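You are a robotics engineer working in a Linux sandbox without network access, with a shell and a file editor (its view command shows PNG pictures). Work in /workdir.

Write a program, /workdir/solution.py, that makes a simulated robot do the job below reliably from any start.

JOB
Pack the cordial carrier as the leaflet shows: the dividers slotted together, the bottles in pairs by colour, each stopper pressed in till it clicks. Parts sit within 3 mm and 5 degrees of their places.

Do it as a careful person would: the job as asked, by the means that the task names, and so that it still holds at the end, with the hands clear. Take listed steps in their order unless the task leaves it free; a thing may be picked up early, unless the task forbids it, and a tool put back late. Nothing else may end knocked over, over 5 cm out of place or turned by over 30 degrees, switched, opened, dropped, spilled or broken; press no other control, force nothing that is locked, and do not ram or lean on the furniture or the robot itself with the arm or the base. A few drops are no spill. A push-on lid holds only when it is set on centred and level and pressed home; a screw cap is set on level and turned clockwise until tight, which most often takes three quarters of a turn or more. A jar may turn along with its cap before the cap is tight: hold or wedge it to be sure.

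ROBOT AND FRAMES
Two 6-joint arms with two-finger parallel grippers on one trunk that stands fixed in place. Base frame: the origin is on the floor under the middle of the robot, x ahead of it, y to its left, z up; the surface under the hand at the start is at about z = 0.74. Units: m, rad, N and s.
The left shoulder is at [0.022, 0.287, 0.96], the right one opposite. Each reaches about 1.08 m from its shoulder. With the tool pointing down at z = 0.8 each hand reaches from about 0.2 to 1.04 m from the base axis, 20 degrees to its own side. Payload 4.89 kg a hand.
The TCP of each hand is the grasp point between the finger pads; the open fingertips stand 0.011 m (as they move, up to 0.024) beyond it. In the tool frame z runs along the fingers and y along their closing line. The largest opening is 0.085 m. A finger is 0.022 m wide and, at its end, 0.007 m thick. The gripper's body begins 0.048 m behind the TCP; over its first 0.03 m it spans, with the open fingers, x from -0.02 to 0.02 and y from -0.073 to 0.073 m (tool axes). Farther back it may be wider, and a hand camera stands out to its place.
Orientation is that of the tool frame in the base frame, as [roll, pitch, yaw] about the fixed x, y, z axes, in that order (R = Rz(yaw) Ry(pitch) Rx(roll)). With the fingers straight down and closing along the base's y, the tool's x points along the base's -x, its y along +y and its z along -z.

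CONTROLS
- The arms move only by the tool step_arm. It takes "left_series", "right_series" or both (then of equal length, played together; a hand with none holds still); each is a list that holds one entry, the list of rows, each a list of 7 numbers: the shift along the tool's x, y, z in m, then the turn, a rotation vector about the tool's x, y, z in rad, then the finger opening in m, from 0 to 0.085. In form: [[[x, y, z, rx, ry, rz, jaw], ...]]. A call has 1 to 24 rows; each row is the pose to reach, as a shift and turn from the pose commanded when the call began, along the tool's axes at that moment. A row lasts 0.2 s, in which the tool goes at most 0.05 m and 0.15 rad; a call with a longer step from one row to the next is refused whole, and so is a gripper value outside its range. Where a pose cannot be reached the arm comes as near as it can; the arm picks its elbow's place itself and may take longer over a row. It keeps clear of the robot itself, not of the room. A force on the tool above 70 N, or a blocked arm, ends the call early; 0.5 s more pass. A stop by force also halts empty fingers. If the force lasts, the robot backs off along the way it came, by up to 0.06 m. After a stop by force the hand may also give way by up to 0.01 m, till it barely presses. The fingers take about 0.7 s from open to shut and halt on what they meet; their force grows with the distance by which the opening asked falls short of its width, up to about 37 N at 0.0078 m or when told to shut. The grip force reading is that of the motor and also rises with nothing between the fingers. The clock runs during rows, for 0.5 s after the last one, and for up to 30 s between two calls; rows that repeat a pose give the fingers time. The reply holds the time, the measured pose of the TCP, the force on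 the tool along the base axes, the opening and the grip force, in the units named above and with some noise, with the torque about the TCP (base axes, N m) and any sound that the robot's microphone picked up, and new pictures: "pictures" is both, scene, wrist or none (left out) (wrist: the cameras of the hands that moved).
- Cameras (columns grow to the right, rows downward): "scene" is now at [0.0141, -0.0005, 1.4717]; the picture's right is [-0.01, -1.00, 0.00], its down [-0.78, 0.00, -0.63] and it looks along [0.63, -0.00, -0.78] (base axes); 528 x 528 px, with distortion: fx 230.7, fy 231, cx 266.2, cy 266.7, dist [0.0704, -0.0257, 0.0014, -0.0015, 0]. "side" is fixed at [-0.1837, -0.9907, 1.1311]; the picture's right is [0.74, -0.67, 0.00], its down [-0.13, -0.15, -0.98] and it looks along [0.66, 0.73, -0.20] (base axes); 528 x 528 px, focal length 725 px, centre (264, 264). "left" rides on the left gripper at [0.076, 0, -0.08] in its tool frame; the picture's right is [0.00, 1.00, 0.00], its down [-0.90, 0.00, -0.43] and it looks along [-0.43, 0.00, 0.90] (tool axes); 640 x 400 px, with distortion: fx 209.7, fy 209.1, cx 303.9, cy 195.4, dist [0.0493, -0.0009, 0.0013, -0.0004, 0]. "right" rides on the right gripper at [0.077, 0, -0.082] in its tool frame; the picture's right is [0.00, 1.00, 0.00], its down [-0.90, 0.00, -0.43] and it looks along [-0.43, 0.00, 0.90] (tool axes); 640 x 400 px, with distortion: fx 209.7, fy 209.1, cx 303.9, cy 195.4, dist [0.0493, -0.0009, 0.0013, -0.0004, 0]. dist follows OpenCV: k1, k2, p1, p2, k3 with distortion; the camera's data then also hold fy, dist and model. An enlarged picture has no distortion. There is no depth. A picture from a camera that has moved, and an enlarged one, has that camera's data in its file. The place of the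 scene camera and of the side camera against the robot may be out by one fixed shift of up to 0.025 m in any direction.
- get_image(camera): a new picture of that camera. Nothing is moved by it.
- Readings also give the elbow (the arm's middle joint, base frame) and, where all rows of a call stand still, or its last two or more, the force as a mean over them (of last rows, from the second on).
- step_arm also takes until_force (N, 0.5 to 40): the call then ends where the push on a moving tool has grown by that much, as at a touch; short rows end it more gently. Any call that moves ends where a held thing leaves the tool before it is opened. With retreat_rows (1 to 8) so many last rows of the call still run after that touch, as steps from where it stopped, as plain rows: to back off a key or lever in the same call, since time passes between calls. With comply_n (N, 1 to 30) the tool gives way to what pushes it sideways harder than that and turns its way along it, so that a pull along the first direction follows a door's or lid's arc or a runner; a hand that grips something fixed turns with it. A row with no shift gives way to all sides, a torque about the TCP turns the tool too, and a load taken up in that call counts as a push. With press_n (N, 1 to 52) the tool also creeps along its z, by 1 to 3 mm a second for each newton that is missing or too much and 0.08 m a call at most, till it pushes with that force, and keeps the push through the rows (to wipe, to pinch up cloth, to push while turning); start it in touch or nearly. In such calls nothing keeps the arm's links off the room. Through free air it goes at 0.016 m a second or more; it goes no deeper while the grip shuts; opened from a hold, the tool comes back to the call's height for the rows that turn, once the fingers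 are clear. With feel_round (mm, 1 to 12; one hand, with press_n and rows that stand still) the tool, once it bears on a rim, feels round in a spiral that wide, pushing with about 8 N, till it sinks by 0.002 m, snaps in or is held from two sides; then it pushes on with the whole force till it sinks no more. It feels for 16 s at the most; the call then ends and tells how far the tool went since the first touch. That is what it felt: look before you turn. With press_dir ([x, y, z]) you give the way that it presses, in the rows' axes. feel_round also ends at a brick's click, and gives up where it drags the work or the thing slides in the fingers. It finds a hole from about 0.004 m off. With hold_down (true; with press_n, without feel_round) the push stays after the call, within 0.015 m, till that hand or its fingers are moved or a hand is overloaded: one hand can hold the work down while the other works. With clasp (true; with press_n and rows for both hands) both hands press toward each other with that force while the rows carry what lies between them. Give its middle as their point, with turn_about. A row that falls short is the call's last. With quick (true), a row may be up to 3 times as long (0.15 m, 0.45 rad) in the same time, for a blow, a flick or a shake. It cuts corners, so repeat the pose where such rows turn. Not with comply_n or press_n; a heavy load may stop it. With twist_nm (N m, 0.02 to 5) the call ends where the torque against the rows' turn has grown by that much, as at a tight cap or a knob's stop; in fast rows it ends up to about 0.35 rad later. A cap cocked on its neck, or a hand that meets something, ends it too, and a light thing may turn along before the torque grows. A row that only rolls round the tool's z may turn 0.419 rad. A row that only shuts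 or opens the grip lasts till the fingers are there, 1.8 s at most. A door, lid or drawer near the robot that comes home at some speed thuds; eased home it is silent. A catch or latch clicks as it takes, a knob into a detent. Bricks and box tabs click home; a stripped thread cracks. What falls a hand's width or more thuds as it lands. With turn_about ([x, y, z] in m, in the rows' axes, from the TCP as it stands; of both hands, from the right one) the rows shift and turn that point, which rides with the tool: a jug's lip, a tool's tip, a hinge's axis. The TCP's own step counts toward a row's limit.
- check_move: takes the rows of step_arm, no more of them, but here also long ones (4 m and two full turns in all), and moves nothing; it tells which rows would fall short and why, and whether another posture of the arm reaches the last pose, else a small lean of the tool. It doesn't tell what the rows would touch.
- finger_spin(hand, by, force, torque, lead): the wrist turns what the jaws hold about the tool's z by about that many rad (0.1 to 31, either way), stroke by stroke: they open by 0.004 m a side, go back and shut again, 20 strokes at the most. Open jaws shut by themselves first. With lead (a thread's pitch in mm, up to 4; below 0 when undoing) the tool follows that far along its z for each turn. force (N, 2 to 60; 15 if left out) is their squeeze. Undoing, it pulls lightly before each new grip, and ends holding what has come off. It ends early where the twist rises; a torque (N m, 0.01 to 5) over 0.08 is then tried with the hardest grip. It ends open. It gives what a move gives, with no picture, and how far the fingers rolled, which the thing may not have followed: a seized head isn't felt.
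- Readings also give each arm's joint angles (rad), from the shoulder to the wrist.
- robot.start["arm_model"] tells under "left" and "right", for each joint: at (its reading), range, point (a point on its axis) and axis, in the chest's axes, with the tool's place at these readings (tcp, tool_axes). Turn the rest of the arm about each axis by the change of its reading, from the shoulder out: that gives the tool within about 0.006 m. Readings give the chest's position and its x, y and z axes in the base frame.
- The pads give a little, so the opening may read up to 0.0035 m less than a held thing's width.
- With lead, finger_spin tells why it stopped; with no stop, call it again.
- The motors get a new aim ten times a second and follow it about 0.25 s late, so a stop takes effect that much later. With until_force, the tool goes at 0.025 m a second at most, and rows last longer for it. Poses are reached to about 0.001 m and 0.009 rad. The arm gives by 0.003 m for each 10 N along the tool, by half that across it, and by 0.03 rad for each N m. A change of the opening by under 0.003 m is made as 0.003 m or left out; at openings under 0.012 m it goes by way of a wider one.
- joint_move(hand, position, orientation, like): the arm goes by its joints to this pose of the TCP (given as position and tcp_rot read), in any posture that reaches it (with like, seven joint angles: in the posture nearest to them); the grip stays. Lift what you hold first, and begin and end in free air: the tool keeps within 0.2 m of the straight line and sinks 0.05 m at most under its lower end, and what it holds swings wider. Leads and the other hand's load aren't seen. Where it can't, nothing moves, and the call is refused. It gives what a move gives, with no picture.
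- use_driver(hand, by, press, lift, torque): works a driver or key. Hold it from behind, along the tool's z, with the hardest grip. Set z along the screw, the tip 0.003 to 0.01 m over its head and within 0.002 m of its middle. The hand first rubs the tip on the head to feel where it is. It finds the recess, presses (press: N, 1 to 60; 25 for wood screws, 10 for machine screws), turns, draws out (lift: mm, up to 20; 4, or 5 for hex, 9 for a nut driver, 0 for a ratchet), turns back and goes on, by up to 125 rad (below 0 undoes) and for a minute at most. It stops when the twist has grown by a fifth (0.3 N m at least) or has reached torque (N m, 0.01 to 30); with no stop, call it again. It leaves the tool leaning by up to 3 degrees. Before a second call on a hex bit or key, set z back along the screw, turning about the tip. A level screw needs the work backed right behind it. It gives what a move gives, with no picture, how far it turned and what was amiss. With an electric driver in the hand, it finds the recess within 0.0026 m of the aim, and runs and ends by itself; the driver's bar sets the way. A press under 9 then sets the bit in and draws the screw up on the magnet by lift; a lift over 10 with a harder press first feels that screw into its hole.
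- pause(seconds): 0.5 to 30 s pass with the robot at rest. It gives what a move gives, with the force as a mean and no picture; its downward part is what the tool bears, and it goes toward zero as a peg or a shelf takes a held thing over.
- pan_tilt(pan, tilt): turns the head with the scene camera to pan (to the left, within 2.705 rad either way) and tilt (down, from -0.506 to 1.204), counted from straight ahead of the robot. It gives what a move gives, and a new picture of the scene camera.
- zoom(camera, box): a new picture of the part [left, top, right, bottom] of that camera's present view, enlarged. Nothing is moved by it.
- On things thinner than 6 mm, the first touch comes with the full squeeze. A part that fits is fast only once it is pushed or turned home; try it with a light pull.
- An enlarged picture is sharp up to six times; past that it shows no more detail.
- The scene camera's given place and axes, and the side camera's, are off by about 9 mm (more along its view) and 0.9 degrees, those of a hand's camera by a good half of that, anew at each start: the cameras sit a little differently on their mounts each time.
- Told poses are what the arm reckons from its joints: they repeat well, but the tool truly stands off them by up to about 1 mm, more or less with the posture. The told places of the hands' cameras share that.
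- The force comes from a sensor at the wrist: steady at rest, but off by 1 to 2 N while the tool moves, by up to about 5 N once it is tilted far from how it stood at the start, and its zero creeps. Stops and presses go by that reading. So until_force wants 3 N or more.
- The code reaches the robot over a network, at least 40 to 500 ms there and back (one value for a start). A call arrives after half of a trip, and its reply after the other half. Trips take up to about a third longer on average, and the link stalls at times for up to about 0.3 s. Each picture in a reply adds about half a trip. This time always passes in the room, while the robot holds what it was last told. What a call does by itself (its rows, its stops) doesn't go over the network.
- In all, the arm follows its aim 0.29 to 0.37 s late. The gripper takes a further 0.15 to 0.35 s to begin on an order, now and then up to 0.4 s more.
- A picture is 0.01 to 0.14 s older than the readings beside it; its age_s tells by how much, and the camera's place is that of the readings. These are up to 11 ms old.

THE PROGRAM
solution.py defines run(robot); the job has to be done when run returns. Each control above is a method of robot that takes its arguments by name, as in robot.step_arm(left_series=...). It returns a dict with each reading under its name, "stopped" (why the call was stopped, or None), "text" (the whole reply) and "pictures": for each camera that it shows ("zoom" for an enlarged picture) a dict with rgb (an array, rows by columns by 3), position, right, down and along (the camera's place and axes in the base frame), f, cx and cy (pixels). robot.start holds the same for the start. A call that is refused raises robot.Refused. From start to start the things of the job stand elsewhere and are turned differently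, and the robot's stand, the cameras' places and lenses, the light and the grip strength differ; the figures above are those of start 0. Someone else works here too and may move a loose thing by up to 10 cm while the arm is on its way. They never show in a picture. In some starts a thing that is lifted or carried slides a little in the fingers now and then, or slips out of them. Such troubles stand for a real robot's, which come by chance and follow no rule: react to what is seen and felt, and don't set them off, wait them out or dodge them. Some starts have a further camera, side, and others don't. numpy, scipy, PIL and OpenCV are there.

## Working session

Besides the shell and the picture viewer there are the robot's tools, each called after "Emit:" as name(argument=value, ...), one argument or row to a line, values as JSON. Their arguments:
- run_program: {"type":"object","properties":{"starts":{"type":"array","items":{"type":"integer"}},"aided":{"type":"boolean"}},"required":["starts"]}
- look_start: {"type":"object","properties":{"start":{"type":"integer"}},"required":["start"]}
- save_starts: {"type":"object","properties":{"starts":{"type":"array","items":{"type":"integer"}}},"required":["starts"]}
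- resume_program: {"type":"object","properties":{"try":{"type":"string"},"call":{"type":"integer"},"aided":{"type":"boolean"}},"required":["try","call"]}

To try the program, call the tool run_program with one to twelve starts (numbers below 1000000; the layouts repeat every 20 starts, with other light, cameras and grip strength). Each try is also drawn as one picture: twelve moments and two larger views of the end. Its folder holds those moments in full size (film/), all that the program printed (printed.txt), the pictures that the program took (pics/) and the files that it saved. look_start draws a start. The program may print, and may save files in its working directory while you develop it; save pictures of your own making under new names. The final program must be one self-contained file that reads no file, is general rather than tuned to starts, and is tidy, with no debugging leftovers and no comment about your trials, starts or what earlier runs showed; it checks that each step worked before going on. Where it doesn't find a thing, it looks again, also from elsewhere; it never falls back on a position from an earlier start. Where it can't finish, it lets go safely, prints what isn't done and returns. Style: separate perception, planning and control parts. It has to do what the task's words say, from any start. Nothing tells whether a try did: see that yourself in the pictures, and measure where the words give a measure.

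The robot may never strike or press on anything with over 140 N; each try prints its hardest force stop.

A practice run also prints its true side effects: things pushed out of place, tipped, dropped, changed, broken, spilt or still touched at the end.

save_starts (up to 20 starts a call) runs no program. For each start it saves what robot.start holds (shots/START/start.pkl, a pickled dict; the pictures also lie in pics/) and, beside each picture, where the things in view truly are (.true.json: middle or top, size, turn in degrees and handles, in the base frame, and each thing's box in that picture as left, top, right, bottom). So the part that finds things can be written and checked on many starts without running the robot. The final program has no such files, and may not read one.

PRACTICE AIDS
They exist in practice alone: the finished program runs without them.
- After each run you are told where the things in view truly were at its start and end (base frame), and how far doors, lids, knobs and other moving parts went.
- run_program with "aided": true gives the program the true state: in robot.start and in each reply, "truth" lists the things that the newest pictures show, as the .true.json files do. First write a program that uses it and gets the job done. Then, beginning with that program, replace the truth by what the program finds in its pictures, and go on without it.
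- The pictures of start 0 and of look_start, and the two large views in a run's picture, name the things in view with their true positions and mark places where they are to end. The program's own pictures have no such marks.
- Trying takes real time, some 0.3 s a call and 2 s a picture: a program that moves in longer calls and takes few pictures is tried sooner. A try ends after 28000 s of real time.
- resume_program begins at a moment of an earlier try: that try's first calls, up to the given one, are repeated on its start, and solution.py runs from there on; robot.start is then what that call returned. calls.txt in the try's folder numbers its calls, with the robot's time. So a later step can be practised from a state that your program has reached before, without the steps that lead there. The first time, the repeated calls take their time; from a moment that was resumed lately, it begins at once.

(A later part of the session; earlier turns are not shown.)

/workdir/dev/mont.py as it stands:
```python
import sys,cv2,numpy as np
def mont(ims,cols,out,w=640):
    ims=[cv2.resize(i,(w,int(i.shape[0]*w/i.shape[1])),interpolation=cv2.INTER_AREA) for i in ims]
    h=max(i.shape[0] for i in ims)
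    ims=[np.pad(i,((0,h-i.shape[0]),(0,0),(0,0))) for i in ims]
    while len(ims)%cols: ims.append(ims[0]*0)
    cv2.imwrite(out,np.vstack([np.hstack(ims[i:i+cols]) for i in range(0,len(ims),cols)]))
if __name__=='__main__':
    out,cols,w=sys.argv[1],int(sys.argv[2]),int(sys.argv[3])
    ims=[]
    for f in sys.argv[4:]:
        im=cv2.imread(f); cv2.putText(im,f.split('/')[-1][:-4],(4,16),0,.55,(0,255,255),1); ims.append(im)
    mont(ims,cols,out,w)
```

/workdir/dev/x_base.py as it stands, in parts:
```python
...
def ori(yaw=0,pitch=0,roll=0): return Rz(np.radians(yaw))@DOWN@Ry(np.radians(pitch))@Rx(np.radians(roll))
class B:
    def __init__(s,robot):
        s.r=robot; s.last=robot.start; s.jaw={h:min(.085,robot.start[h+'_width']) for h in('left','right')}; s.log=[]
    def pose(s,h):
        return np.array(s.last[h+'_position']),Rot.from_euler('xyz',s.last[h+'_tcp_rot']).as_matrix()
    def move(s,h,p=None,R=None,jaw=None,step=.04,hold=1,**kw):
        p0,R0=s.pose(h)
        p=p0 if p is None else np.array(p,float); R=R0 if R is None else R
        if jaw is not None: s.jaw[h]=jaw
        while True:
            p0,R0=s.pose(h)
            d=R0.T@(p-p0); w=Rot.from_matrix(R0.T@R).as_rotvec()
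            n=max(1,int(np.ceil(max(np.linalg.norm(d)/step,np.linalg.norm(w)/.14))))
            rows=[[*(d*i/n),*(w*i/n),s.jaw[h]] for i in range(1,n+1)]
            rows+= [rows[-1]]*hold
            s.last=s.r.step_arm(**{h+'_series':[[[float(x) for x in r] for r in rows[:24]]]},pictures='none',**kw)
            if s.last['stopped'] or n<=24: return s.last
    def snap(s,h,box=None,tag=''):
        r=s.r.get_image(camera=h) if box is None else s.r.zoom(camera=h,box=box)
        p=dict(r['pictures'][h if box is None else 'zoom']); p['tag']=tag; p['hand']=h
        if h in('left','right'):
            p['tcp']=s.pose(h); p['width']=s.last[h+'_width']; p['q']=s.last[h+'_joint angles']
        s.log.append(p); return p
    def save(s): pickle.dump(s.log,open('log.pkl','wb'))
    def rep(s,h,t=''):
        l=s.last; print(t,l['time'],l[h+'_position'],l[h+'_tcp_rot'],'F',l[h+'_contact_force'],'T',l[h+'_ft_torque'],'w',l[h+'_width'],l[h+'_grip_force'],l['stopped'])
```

View /workdir/pics/a.png

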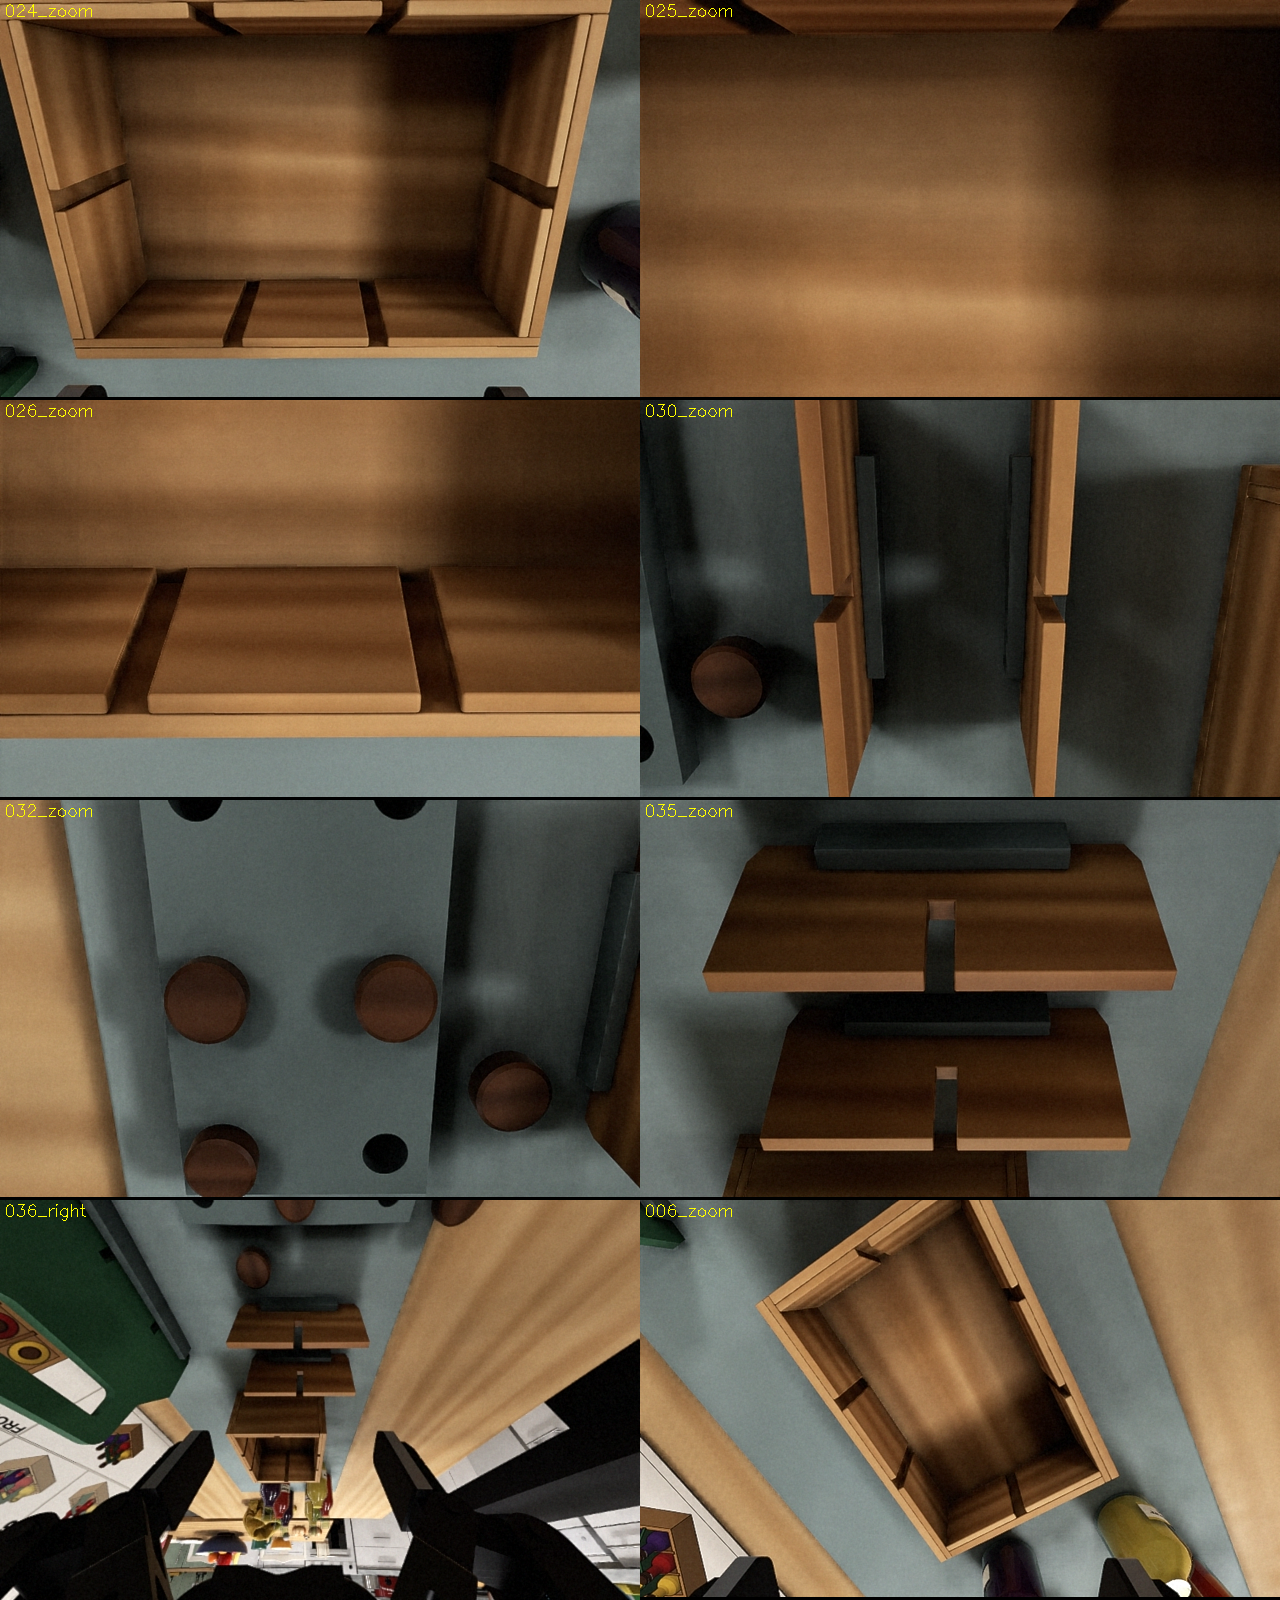

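```bash
cd /workdir; cat > dev/x_vis.py <<'E'
import numpy as np, cv2, pickle
from scipy.spatial.transform import Rotation as Rot
from scipy.optimize import least_squares
from scipy.ndimage import map_coordinates
PIX=0.5
class V:
    def __init__(s,p):
        s.p=p; s.rgb=p['rgb']; s.f=p['f']; s.c=np.array([p['cx'],p['cy']])-PIX
        if 'dist' in p:
            K=np.array([[p['f'],0,s.c[0]],[0,p['fy'],s.c[1]],[0,0,1]]); K2=K.copy(); K2[1,1]=p['f']
            s.rgb=cv2.undistort(s.rgb,K,np.array(p['dist']),None,K2)
        R=np.array([p['right'],p['down'],p['along']]).T; u,_,vt=np.linalg.svd(R); s.R0=u@vt; s.p0=np.array(p['position'])
        s.m=np.zeros(6); s.im=cv2.GaussianBlur(s.rgb.astype(np.float32),(0,0),.8)
    def cam(s,m=None):
        m=s.m if m is None else m
        return s.p0+s.R0@m[:3], s.R0@Rot.from_rotvec(m[3:]).as_matrix()
    def proj(s,P,m=None):
        o,R=s.cam(m); q=(np.asarray(P)-o)@R
        return q[...,:2]/q[...,2:]*s.f+s.c
    def ray(s,uv):
        o,R=s.cam(); d=np.r_[(np.array(uv)-s.c)/s.f,1]; return o,R@d
    def onz(s,uv,z):
        o,d=s.ray(uv); return o+d*(z-o[2])/d[2]
    def rect(s,o,ex,ey,w,h,res=1e-4):
        a,b=np.meshgrid(np.arange(int(w/res))*res-w/2,np.arange(int(h/res))*res-h/2)
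        uv=s.proj(np.array(o)+a[...,None]*np.array(ex)+b[...,None]*np.array(ey)).astype(np.float32)
        return cv2.remap(s.rgb,uv[...,0],uv[...,1],cv2.INTER_CUBIC)
def search(v,uv,n,rng):
    t=np.arange(-rng,rng+.01,.5); q=uv[:,None]+t[None,:,None]*n[:,None]
    pr=np.stack([map_coordinates(v.im[...,c],[q[...,1],q[...,0]],order=1,mode='nearest') for c in range(3)],-1)
    g=np.linalg.norm(pr[:,2:]-pr[:,:-2],axis=2); t=t[1:-1]
    k=np.argmax(g[:,1:-1],1)+1; i=np.arange(len(k)); a,b,c=g[i,k-1],g[i,k],g[i,k+1]
    off=t[k]+.25*np.clip((a-c)/(a-2*b+c-1e-6),-1,1)
    H,W=v.rgb.shape[:2]
    ok=(b>6)&(uv[:,0]>rng)&(uv[:,0]<W-rng)&(uv[:,1]>rng)&(uv[:,1]<H-rng)
    return uv+off[:,None]*n,ok
def grid(im,res,step=.005):
    im=im.copy(); h,w=im.shape[:2]
    for k in range(-40,41):
        x=int(round(w/2+k*step/res)); y=int(round(h/2+k*step/res))
        if 0<=x<w:
            im[::6,x]=(0,255,255)
            if k%2==0: cv2.putText(im,f'{k*step*1000:.0f}',(x+2,12),0,.4,(0,255,0),1)
        if 0<=y<h:
            im[y,::6]=(0,255,255)
            if k%2==0: cv2.putText(im,f'{k*step*1000:.0f}',(2,y-2),0,.4,(0,255,0),1)
    return im
E
cat > dev/c1.py <<'E'
import sys; sys.path.insert(0,'dev')
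from x_vis import *
def calib(vs,c0,z=.821):
    def pts(x):
        a=x[2]; R=np.array([[np.cos(a),-np.sin(a),0],[np.sin(a),np.cos(a),0],[0,0,1]])
        P=[];D=[]
        for s in(-1,1):
            for t in np.linspace(-.085,.085,30): P.append([s*.062,t,0]);D.append([0,1,0])
            for t in np.linspace(-.057,.057,20): P.append([t,s*.09,0]);D.append([1,0,0])
        return np.array(P)@R.T+[x[0],x[1],x[3]],np.array(D)@R.T
    x=np.r_[c0,0,z,np.zeros(6)]
    for rng in(25,15,8,4,3,2.5):
        obs=[];P,D=pts(x)
        for v in vs:
            uv=v.proj(P,x[4:]); d=v.proj(P+D*1e-4,x[4:])-uv; n=np.c_[-d[:,1],d[:,0]]; n/=np.linalg.norm(n,axis=1)[:,None]
            q,ok=search(v,uv,n,rng); obs.append((q,n,ok))
        def res(x):
            P,_=pts(x); return np.concatenate([((v.proj(P,x[4:])-q)*n).sum(1)[ok] for v,(q,n,ok) in zip(vs,obs)])
        r=least_squares(res,x,loss='cauchy',f_scale=max(.4,rng/8),x_scale=1e-3); x=r.x
    print(x.round(5),np.median(abs(r.fun)))
    P,_=pts(x)
    for v,(q,n,ok) in zip(vs,obs):
        e=((v.proj(P,x[4:])-q)*n).sum(1); print('  ',[np.median(e[a:b]).round(2).item() for a,b in((0,30),(30,50),(50,80),(80,100))])
    return x
if __name__=='__main__':
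    L=pickle.load(open('runs/003_start0/log.pkl','rb')); vs=[V(p) for p in L]
    for v in vs[:3]:
        p,R=v.p['tcp']; print((R.T@(v.p0-p)).round(5),Rot.from_matrix(R.T@v.R0).as_rotvec().round(4))
    x=calib(vs[:9],[.67,-.045])
    for v in vs: v.m=x[4:]
    im=grid(vs[8].rect([x[0],x[1],x[3]],[0,1,0],[1,0,0],.19,.13,1.5e-4),1.5e-4)
    cv2.imwrite('pics/a.png',im[...,::-1]); np.save('dev/m0r.npy',x)
E
python3 dev/c1.py
```

```text
[ 0.07632  0.00067 -0.081  ] [-0.3501 -0.351   1.5415]
[ 0.0764  -0.00039 -0.08125] [-0.3481 -0.3503  1.541 ]
[ 0.07646 -0.00089 -0.08113] [-0.3485 -0.3487  1.5415]
[ 6.7099e-01 -5.1360e-02 -2.2470e-02  8.1815e-01  9.1000e-03  6.4000e-04
 -1.3360e-02 -4.0100e-03 -3.0670e-02  1.2840e-02] 0.5427540969872819
   [-0.44, 1.27, -0.42, 0.09]
   [-0.11, -0.21, 0.07, -1.65]
   [1.15, 0.01, -1.64, -0.62]
   [0.05, 0.24, 0.82, -0.95]
   [0.36, 0.72, -0.12, 0.88]
   [0.05, 1.46, -0.28, -0.09]
   [-0.41, -1.01, -1.26, 0.4]
   [-0.14, -0.91, 0.77, -0.27]
   [-0.07, -0.26, -1.21, 0.57]
```

View /workdir/pics/a.png

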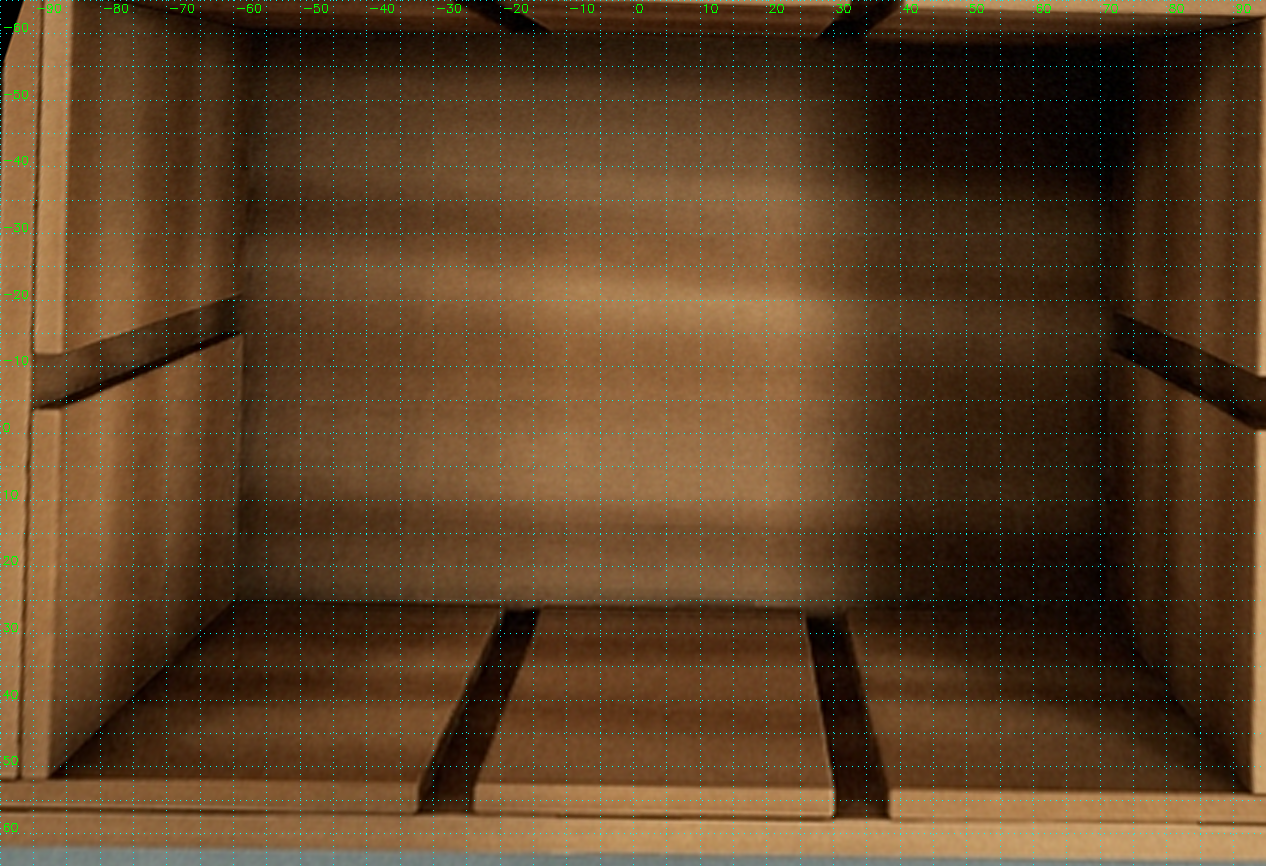

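```bash
cd /workdir; cat > dev/c1.py <<'E'
import sys; sys.path.insert(0,'dev')
from x_vis import *
from scipy.spatial import ConvexHull
def search2(v,uv,n,rng):
    t=np.arange(-rng-2,rng+2.01,.5); q=uv[:,None]+t[None,:,None]*n[:,None]
    pr=np.stack([map_coordinates(v.im[...,c],[q[...,1],q[...,0]],order=1,mode='nearest') for c in range(3)],-1)
    w=(pr[...,0]-pr[...,2])/(pr.sum(-1)+30)
    g=(w[:,:-4]-w[:,4:])*(w[:,4:]<.04); t=t[2:-2]
    k=np.argmax(g[:,1:-1],1)+1; i=np.arange(len(k)); ok=g[i,k]>.08
    uv=uv+t[k][:,None]*n
    q,ok2=search(v,uv,n,2)
    return q,ok&ok2
def calib(vs,c0,z=.821):
    C=np.array([[a*.062,b*.09,c] for a in(-1,1) for b in(-1,1) for c in(0,-.07)])
    def tf(x,P):
        a=x[2]; R=np.array([[np.cos(a),-np.sin(a),0],[np.sin(a),np.cos(a),0],[0,0,1]])
        return P@R.T+[x[0],x[1],x[3]]
    x=np.r_[c0,0,z,np.zeros(6)]
    for rng in(30,15,8,4,3,2.5):
        obs=[]
        for v in vs:
            uv=v.proj(tf(x,C),x[4:]); h=ConvexHull(uv).vertices; P=[];N=[]
            for a,b in zip(h,np.roll(h,-1)):
                d=uv[b]-uv[a]; k=max(2,int(np.linalg.norm(d)/10))
                for t in np.linspace(.05,.95,k): P.append(C[a]+t*(C[b]-C[a])); N.append(np.array([d[1],-d[0]])/np.linalg.norm(d))
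            P=np.array(P);N=np.array(N)
            q,ok=search2(v,v.proj(tf(x,P),x[4:]),N,rng); obs.append((P[ok],q[ok],N[ok]))
        def res(x): return np.concatenate([((v.proj(tf(x,P),x[4:])-q)*n).sum(1) for v,(P,q,n) in zip(vs,obs)])
        r=least_squares(res,x,loss='cauchy',f_scale=max(.4,rng/8),x_scale=1e-3); x=r.x
    print(x.round(5),np.median(abs(r.fun)),len(r.fun))
    for v,(P,q,n) in zip(vs,obs):
        e=((v.proj(tf(x,P),x[4:])-q)*n).sum(1); print('  ',len(e),np.median(e).round(2),np.median(abs(e)).round(2))
    return x
if __name__=='__main__':
    L=pickle.load(open('runs/003_start0/log.pkl','rb')); vs=[V(p) for p in L]
    x=calib(vs[:9],[.67,-.045])
    for v in vs: v.m=x[4:]
    im=grid(vs[0].rect([x[0],x[1],x[3]],[0,1,0],[1,0,0],.19,.13,1.5e-4),1.5e-4)
    cv2.imwrite('pics/a.png',im[...,::-1]); np.save('dev/m0r.npy',x)
E
python3 dev/c1.py
```

```text
[ 0.67077 -0.04545  0.00213  0.81928  0.00615  0.0052   0.00519  0.01182
 -0.0071  -0.00206] 0.25496448792304327 855
   99 -0.09 0.28
   96 0.15 0.24
   86 0.15 0.22
   93 0.22 0.27
   95 0.01 0.26
   99 -0.13 0.21
   94 -0.18 0.24
   101 -0.1 0.35
   92 -0.03 0.22
```

View /workdir/pics/a.png

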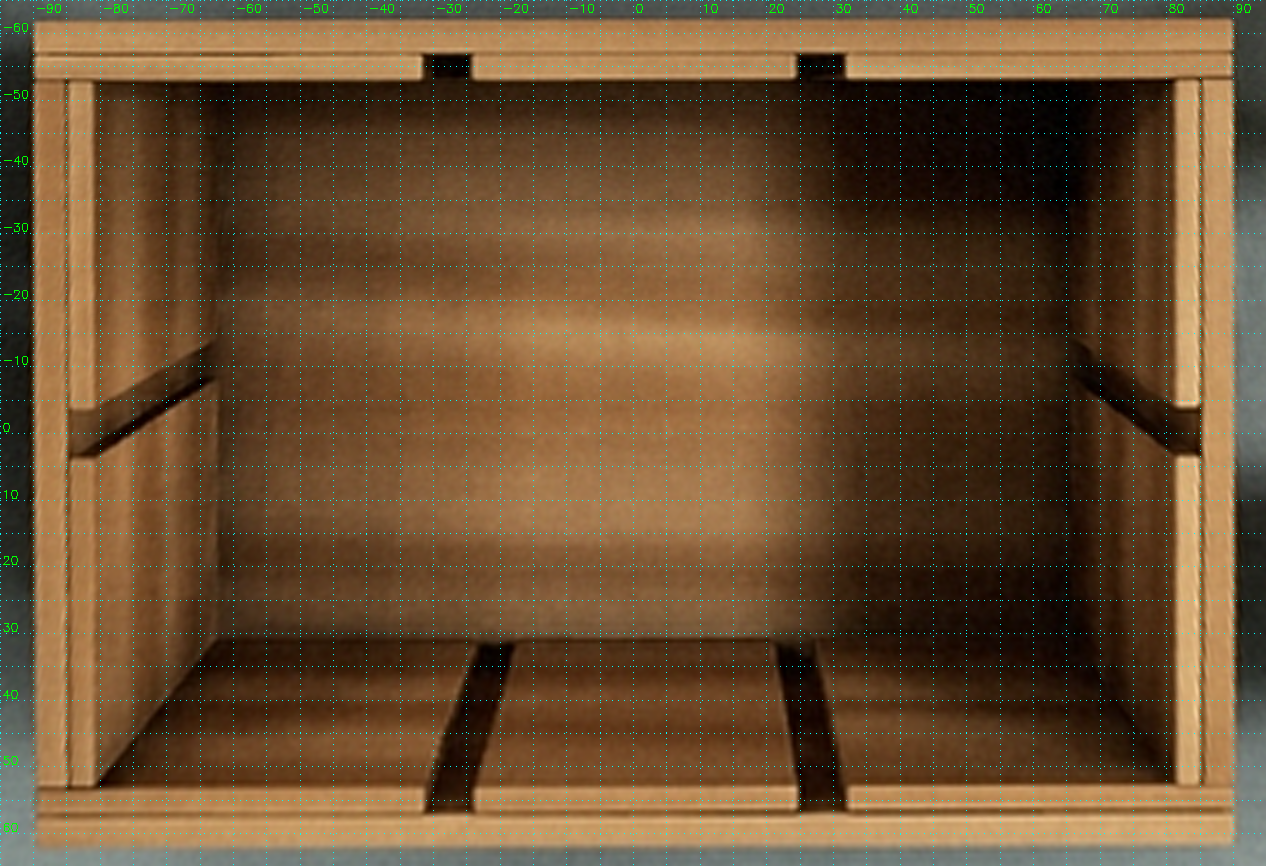

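```bash
cd /workdir; python3 - <<'E'
s=open('dev/x_base.py').read()
a=s.index('class B:')
s=s[:a]+'''class B:
    def __init__(s,robot):
        s.r=robot; s.last=robot.start; s.jaw={h:min(.085,robot.start[h+'_width']) for h in('left','right')}; s.log=[]
        s.cmd={h:s.pose(h) for h in s.jaw}; s.f=open('log.txt','w')
    def pose(s,h):
        return np.array(s.last[h+'_position']),Rot.from_euler('xyz',s.last[h+'_tcp_rot']).as_matrix()
    def move(s,h,p=None,R=None,jaw=None,step=.04,hold=1,**kw):
        p0,R0=s.cmd[h]
        p=p0 if p is None else np.array(p,float); R=R0 if R is None else R
        if jaw is not None: s.jaw[h]=jaw
        while True:
            p0,R0=s.cmd[h]
            d=R0.T@(p-p0); w=Rot.from_matrix(R0.T@R).as_rotvec()
            n=max(1,int(np.ceil(max(np.linalg.norm(d)/step,np.linalg.norm(w)/.14))))
            rows=[[*(d*i/n),*(w*i/n),s.jaw[h]] for i in range(1,n+1)]
            rows=(rows+[rows[-1]]*hold)[:24]
            s.last=s.r.step_arm(**{h+'_series':[[[float(x) for x in r] for r in rows]]},pictures='none',**kw)
            s.cmd[h]=(p0+R0@rows[-1][:3],R0@Rot.from_rotvec(rows[-1][3:6]).as_matrix())
            if s.last['stopped'] or 'press_n' in kw: s.cmd[h]=s.pose(h)
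            if s.last['stopped'] or n<=24: return s.last
    def snap(s,h,box=None,tag=''):
        r=s.r.get_image(camera=h) if box is None else s.r.zoom(camera=h,box=box)
        p=dict(r['pictures'][h if box is None else 'zoom']); p['tag']=tag; p['hand']=h
        if h in('left','right'):
            p['tcp']=s.pose(h); p['width']=s.last[h+'_width']; p['q']=s.last[h+'_joint angles']
        p['truth']=r.get('truth'); s.keys=list(r)
        s.log.append(p); return p
    def pause(s,t): s.last=s.r.pause(seconds=t)
    def save(s): pickle.dump(s.log,open('log.pkl','wb')); s.f.flush()
    def say(s,*a): print(*a,file=s.f,flush=True)
    def rep(s,h,t=''):
        l=s.last; p,R=s.pose(h); pc,Rc=s.cmd[h]
        extra=[x for x in l['text'].split('\\n') if not x.startswith(('time','left','right','chest','head'))]
        s.say(t,l['time'],l[h+'_position'],'e',((p-pc)*1000).round(1),(Rot.from_matrix(R@Rc.T).as_rotvec()*1000).round(0),'F',l[h+'_contact_force'],'T',l[h+'_ft_torque'],'w',l[h+'_width'],l[h+'_grip_force'],l['stopped'] or '',[x[:200] for x in extra] or '')
    def look(s,h,target,R,dist,box,tag):
        cam=np.array([.077,0,-.082]); al=np.array([-.25,0,.968])
        s.move(h,np.array(target)-R@(cam+al*dist),R,hold=4); s.rep(h,tag); return s.snap(h,box,tag)
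'''
open('dev/x_base.py','w').write(s)
E
cat dev/x_base.py > solution.py; cat >> solution.py <<'E'
def run(robot):
    b=B(robot); h='right'
    b.move('left',[.5,.4,1.1],ori())
    b.move(h,[.6,-.25,1.0],ori(),hold=0); b.rep(h)
    for i in range(4): b.pause(.5); b.rep(h)
    b.look(h,[.775,-.28,.82],ori(0,-50),.27,[184,66,424,216],'handle'); b.say(b.keys)
    b.look(h,[.541,-.336,.765],ori(0,-45),.17,[254,110,360,176],'cork')
    b.move(h,[.6,-.25,1.0],ori())
    b.move(h,[.64,-.2,.87],ori(),jaw=.025); b.rep(h)
    b.snap(h,[184,100,424,300],'pre')
    b.move(h,[.64,-.2,.815],hold=3); b.rep(h)
    b.move(h,jaw=0,hold=2); b.rep(h,'grip')
    b.snap(h,[184,100,424,300],'grip')
    b.move(h,[.64,-.2,.835],step=.01); b.rep(h,'lift')
    b.move(h,[.64,-.2,.90]); b.rep(h,'lift')
    b.move(h,[.6705,-.0173,.895],hold=4); b.rep(h,'over')
    b.snap(h,[184,60,424,300],'over'); b.snap(h,None,'over'); b.snap('side',[190,220,380,400])
    b.move(h,[.6705,-.0173,.870],until_force=5,step=.005); b.rep(h,'in')
    b.snap(h,[184,60,424,300],'in')
    if not b.last['stopped']:
        b.move(h,[.6705,-.0173,.81],until_force=8,step=.005); b.rep(h,'in2')
        b.pause(.5); b.rep(h)
        b.move(h,jaw=.02,hold=2); b.rep(h,'open')
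        b.move(h,[.6705,-.0173,.93]); b.rep(h,'up')
        b.look(h,[.67,-.045,.82],ori(),.24,[144,50,464,250],'car')
    b.move(h,[.62,-.3,1.05])
    h='left'
    b.move(h,[.55,.15,1.05])
    b.look(h,[.61,.12,.81],ori(0,-50),.22,[184,66,424,216],'bottle')
    b.move(h,[.6,.12,1.0],ori())
    b.look(h,[.61,.12,.869],ori(),.15,[244,100,364,175],'bottle')
    b.look(h,[.699,.22,.869],ori(0,14),.15,[244,100,364,175],'bottle')
    b.save()
E
cat > dev/last.sh <<'E'
ls -dt /workdir/runs/* | head -1
E
```

```text
(no output)
```

Emit:
run_program(
  starts=[0],
)

```text
start 0: the program ran to its end; ended at 57 s after 39 calls; force stops 0; side effects: none; picture: runs/004_start0/film.png
truly, at the start (base frame, m): short divider middle [0.64, -0.2, 0.782], turned 0.0 degrees; short divider middle [0.64, -0.26, 0.782], turned 0.0 degrees; handle divider middle [0.775, -0.28, 0.818], turned -90.0 degrees; elderflower gift bottle middle [0.615, 0.31, 0.81], turned 12.0 degrees; elderflower gift bottle middle [0.61, 0.12, 0.81], turned -90.0 degrees; rosehip gift bottle middle [0.59, 0.198, 0.81], turned 168.0 degrees; rosehip gift bottle middle [0.699, 0.22, 0.81], turned -19.0 degrees; sloe gift bottle middle [0.693, 0.335, 0.81], turned 82.0 degrees; sloe gift bottle middle [0.709, 0.112, 0.81], turned 87.0 degrees; cork stopper middle [0.513, -0.39, 0.754], turned 98.0 degrees; cork stopper middle [0.541, -0.336, 0.765], turned -96.0 degrees; cork stopper middle [0.64, -0.399, 0.769], turned -90.0 degrees; cork stopper middle [0.64, -0.341, 0.769], turned -90.0 degrees; cork stopper middle [0.698, -0.399, 0.769], turned -90.0 degrees; cork stopper middle [0.673, -0.3, 0.765], turned 100.0 degrees; bottle carrier middle [0.67, -0.045, 0.786], turned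 -90.0 degrees
truly, at the end (base frame, m): short divider middle [0.67, -0.017, 0.79], turned 0.0 degrees; short divider middle [0.64, -0.26, 0.782], turned 0.0 degrees; handle divider middle [0.775, -0.28, 0.818], turned -90.0 degrees; elderflower gift bottle middle [0.615, 0.31, 0.81], turned 12.0 degrees; elderflower gift bottle middle [0.61, 0.12, 0.81], turned -90.0 degrees; rosehip gift bottle middle [0.59, 0.198, 0.81], turned 168.0 degrees; rosehip gift bottle middle [0.699, 0.22, 0.81], turned -19.0 degrees; sloe gift bottle middle [0.693, 0.335, 0.81], turned 82.0 degrees; sloe gift bottle middle [0.709, 0.112, 0.81], turned 87.0 degrees; cork stopper middle [0.513, -0.39, 0.754], turned 98.0 degrees; cork stopper middle [0.541, -0.336, 0.765], turned -96.0 degrees; cork stopper middle [0.64, -0.399, 0.769], turned -90.0 degrees; cork stopper middle [0.64, -0.341, 0.769], turned -90.0 degrees; cork stopper middle [0.698, -0.399, 0.769], turned -90.0 degrees; cork stopper middle [0.673, -0.3, 0.765], turned 100.0 degrees; bottle carrier middle [0.67, -0.045, 0.786], turned -90.0 degrees
```

```bash
cd /workdir; d=$(sh dev/last.sh); cat $d/log.txt; python3 dev/mont.py pics/a.png 3 640 $(ls $d/pics/*.png | tail -n +5)
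```

```text
 4.1 [0.5994, -0.2494, 0.9997] e [-0.6  0.6 -0.3] [-2.  2.  2.] F [0.1, 0.1, 0.6] T [-0.01, 0.03, -0.02] w 0.0851 0.0  
 5.2 [0.5993, -0.2498, 1.0001] e [-0.7  0.2  0.1] [0. 2. 2.] F [0.0, 0.1, 0.1] T [-0.02, -0.01, -0.02] w 0.0851 0.0  
 6.4 [0.5993, -0.2498, 1.0001] e [-0.7  0.2  0.1] [0. 2. 2.] F [-0.2, 0.2, 0.3] T [-0.03, -0.03, -0.02] w 0.0851 0.1  
 7.6 [0.5993, -0.2498, 1.0001] e [-0.7  0.2  0.1] [0. 2. 2.] F [0.0, 0.2, 0.3] T [-0.03, 0.02, -0.02] w 0.0851 0.1  
 8.8 [0.5993, -0.2498, 1.0001] e [-0.7  0.2  0.1] [0. 2. 2.] F [0.0, 0.5, 0.2] T [-0.08, 0.0, -0.01] w 0.0851 0.0  
handle 11.7 [0.6435, -0.2798, 0.9423] e [-0.2  0.2 -0.3] [-2. -0.  1.] F [0.3, -1.0, -1.5] T [0.1, -0.13, 0.18] w 0.0851 0.0  
['stopped', 'text', '2.67 times; it has an f, cx and cy of its own', 'pictures']
cork 14.5 [0.5068, -0.336, 0.8478] e [-0.2  0.   0. ] [-0. -4.  4.] F [0.0, -1.0, -1.4] T [0.11, -0.12, 0.17] w 0.0851 0.1  
 18.7 [0.6391, -0.1998, 0.8696] e [-0.9  0.2 -0.4] [-2. -2.  2.] F [-0.2, 0.5, 0.3] T [-0.08, -0.02, -0.01] w 0.0255 0.1  
 20.7 [0.6397, -0.2, 0.8146] e [-0.3  0.  -0.4] [-2. -2.  1.] F [0.3, 0.6, 0.3] T [-0.08, 0.05, -0.01] w 0.0255 0.0  
grip 22.7 [0.6397, -0.2001, 0.8147] e [-0.3 -0.1 -0.3] [-2. -2.  1.] F [0.1, 0.1, 0.3] T [-0.06, 0.03, 0.0] w 0.0061 35.9  
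lift 24.5 [0.6398, -0.2001, 0.8352] e [-0.2 -0.1  0.2] [-2. -2.  1.] F [0.4, 0.4, -0.3] T [-0.07, 0.07, -0.02] w 0.0061 36.1  
lift 25.9 [0.6396, -0.2, 0.9002] e [-0.4  0.   0.2] [-0.  2.  0.] F [0.2, 0.2, -0.4] T [-0.04, 0.04, -0.02] w 0.0061 35.6  
over 28.5 [0.6699, -0.0171, 0.8945] e [-0.6  0.2 -0.5] [-2.  2.  0.] F [0.0, 0.0, 0.3] T [0.0, -0.01, -0.02] w 0.0061 35.7  
in 31.4 [0.6698, -0.0172, 0.8698] e [-0.7  0.1 -0.2] [-2.  2.  0.] F [0.2, 0.4, 0.0] T [-0.06, 0.02, -0.01] w 0.0061 35.5  
in2 34.7 [0.67, -0.0171, 0.8227] e [0. 0. 0.] [0. 0. 0.] F [-0.1, 0.5, 1.2] T [-0.07, 0.04, 0.0] w 0.0061 35.5 stopped in row 12 (right hand): the force on the tool changed by as much as was asked; the commanded pose now lies on the row's line, as far along as the tool got ["stopped in row 12 (right hand): the force on the tool changed by as much as was asked; the commanded pose now lies on the row's line, as far along as the tool got"]
 35.8 [0.67, -0.0171, 0.8227] e [0. 0. 0.] [0. 0. 0.] F [0.4, 0.4, 0.2] T [-0.08, 0.07, 0.0] w 0.0061 35.9  
open 37.6 [0.67, -0.0171, 0.8227] e [0. 0. 0.] [0. 0. 0.] F [0.3, 0.5, 0.1] T [-0.08, 0.04, -0.01] w 0.0201 0.0  
up 39.1 [0.67, -0.0172, 0.93] e [-0.5  0.1  0. ] [0. 0. 0.] F [-0.1, 0.2, -0.2] T [-0.02, -0.03, -0.03] w 0.0201 0.1  
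car 41.1 [0.6865, -0.0453, 0.9698] e [-0.5 -0.3 -0.5] [-2.  2.  0.] F [0.2, 0.5, 0.0] T [-0.09, 0.05, -0.03] w 0.0201 0.0  
bottle 49.0 [0.5237, 0.1201, 0.9118] e [-0.1  0.1  0.8] [-0. -0. -2.] F [-1.0, -0.6, 0.4] T [0.05, -0.05, 0.03] w 0.0851 0.0  
bottle 53.8 [0.6494, 0.1201, 0.9328] e [-0.1  0.1  0.6] [ 4. -0. -1.] F [0.9, 0.2, 0.5] T [-0.02, 0.12, 0.0] w 0.0851 0.1  
bottle 56.4 [0.7521, 0.2202, 0.9207] e [-0.5  0.2 -0.1] [-1. -3. -1.] F [0.9, 0.4, 1.1] T [-0.05, 0.11, 0.02] w 0.0851 0.1  
```

View /workdir/pics/a.png

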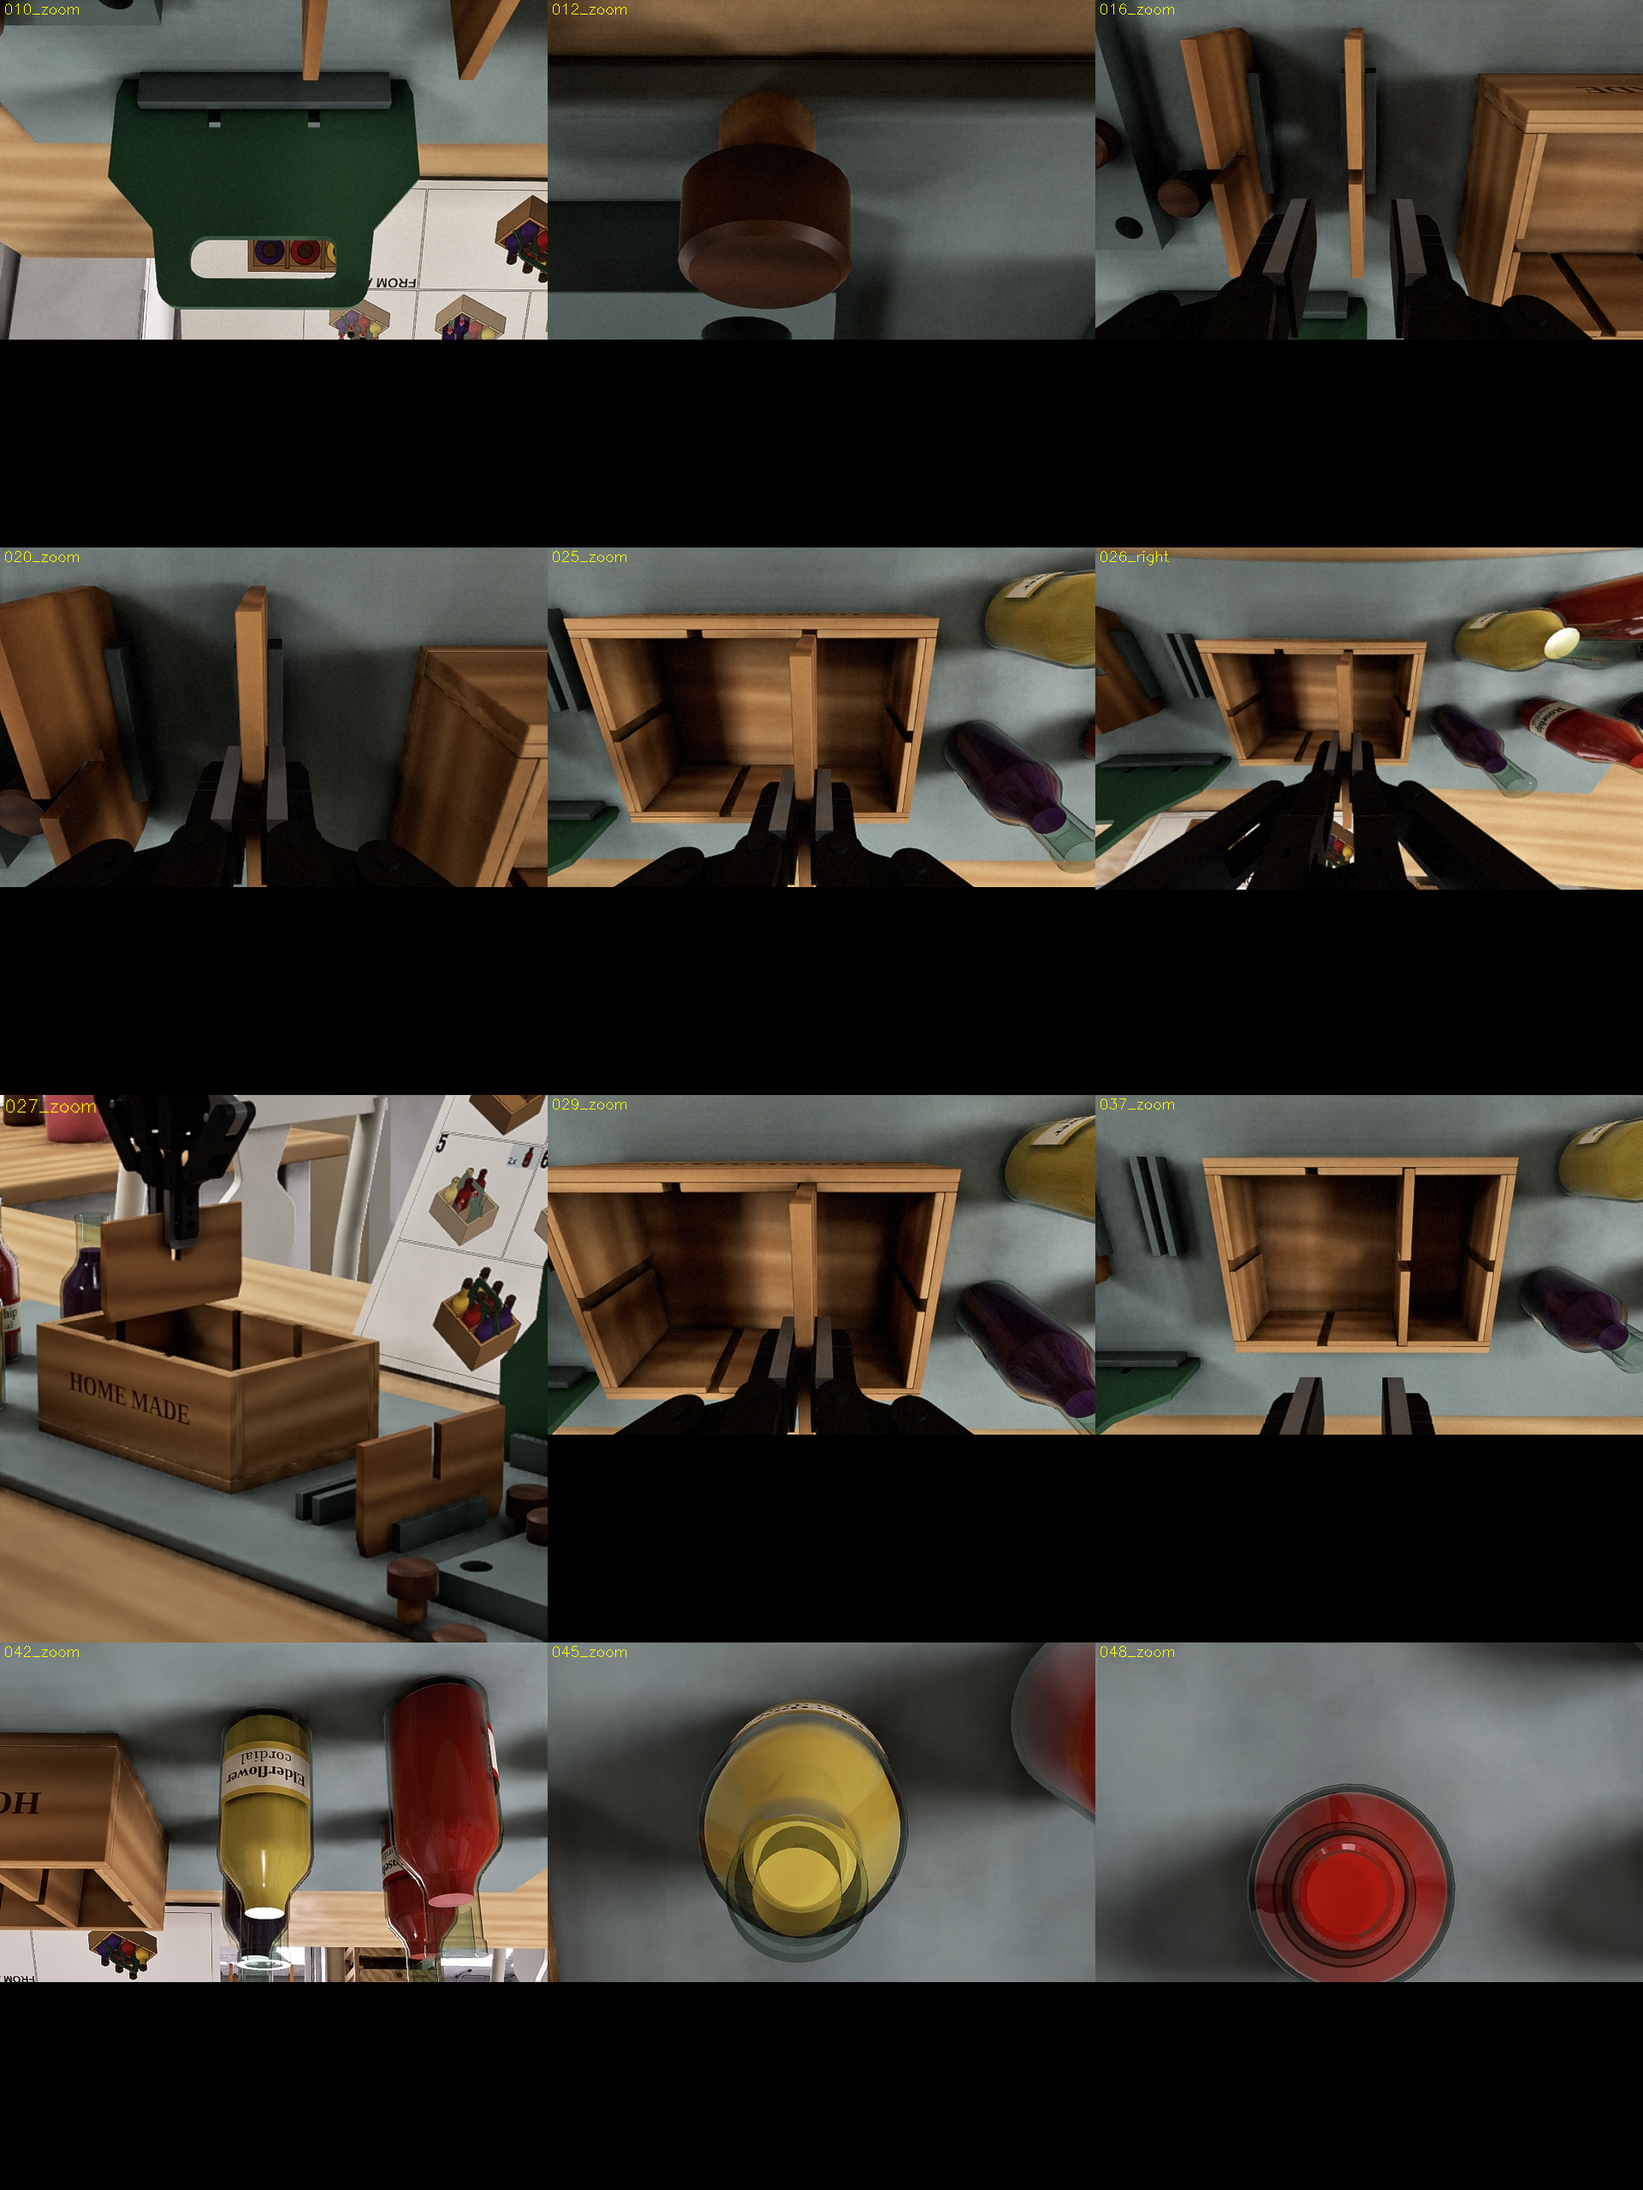

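```bash
cd /workdir; cat > dev/c2.py <<'E'
import sys; sys.path.insert(0,'dev')
from x_vis import *
L=pickle.load(open('runs/004_start0/log.pkl','rb')); vs=[V(p) for p in L]; x=np.load('dev/m0r.npy')
for v in vs:
    if v.p['hand']=='right': v.m=x[4:]
g=lambda im:(255*(im/255.)**.6).astype(np.uint8)
a=grid(g(vs[0].rect([.772,-.28,.818],[0,-1,0],[0,0,-1],.18,.15,2e-4)),2e-4,.01)
L3=pickle.load(open('runs/003_start0/log.pkl','rb')); v=V(L3[13]); v.m=x[4:]
b=grid(g(v.rect([.64,-.263,.782],[1,0,0],[0,0,-1],.13,.075,2e-4)),2e-4,.005)
L2=V({**__import__('json').load(open('runs/002_start0/pics/006_zoom.json')),'rgb':cv2.imread('runs/002_start0/pics/006_zoom.png')[...,::-1]})
ex=np.array(L2.p['right'])
c=grid(g(L2.rect([.61,.12,.81],ex,[0,0,-1],.08,.15,2e-4)),2e-4,.005)
L2=V({**__import__('json').load(open('runs/002_start0/pics/005_zoom.json')),'rgb':cv2.imread('runs/002_start0/pics/005_zoom.png')[...,::-1]})
d=grid(g(L2.rect([.513,-.39,.754],ex,[0,0,-1],.065,.0375,1e-4)),1e-4,.005)
M=np.zeros((760,1960,3),np.uint8)
for im,(y0,x0) in((a,(0,0)),(b,(0,905)),(d,(380,905)),(c,(0,1558))): M[y0:y0+im.shape[0],x0:x0+im.shape[1]]=im
cv2.imwrite('pics/a.png',M[...,::-1])
E
python3 dev/c2.py
```

```text
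(no output)
```

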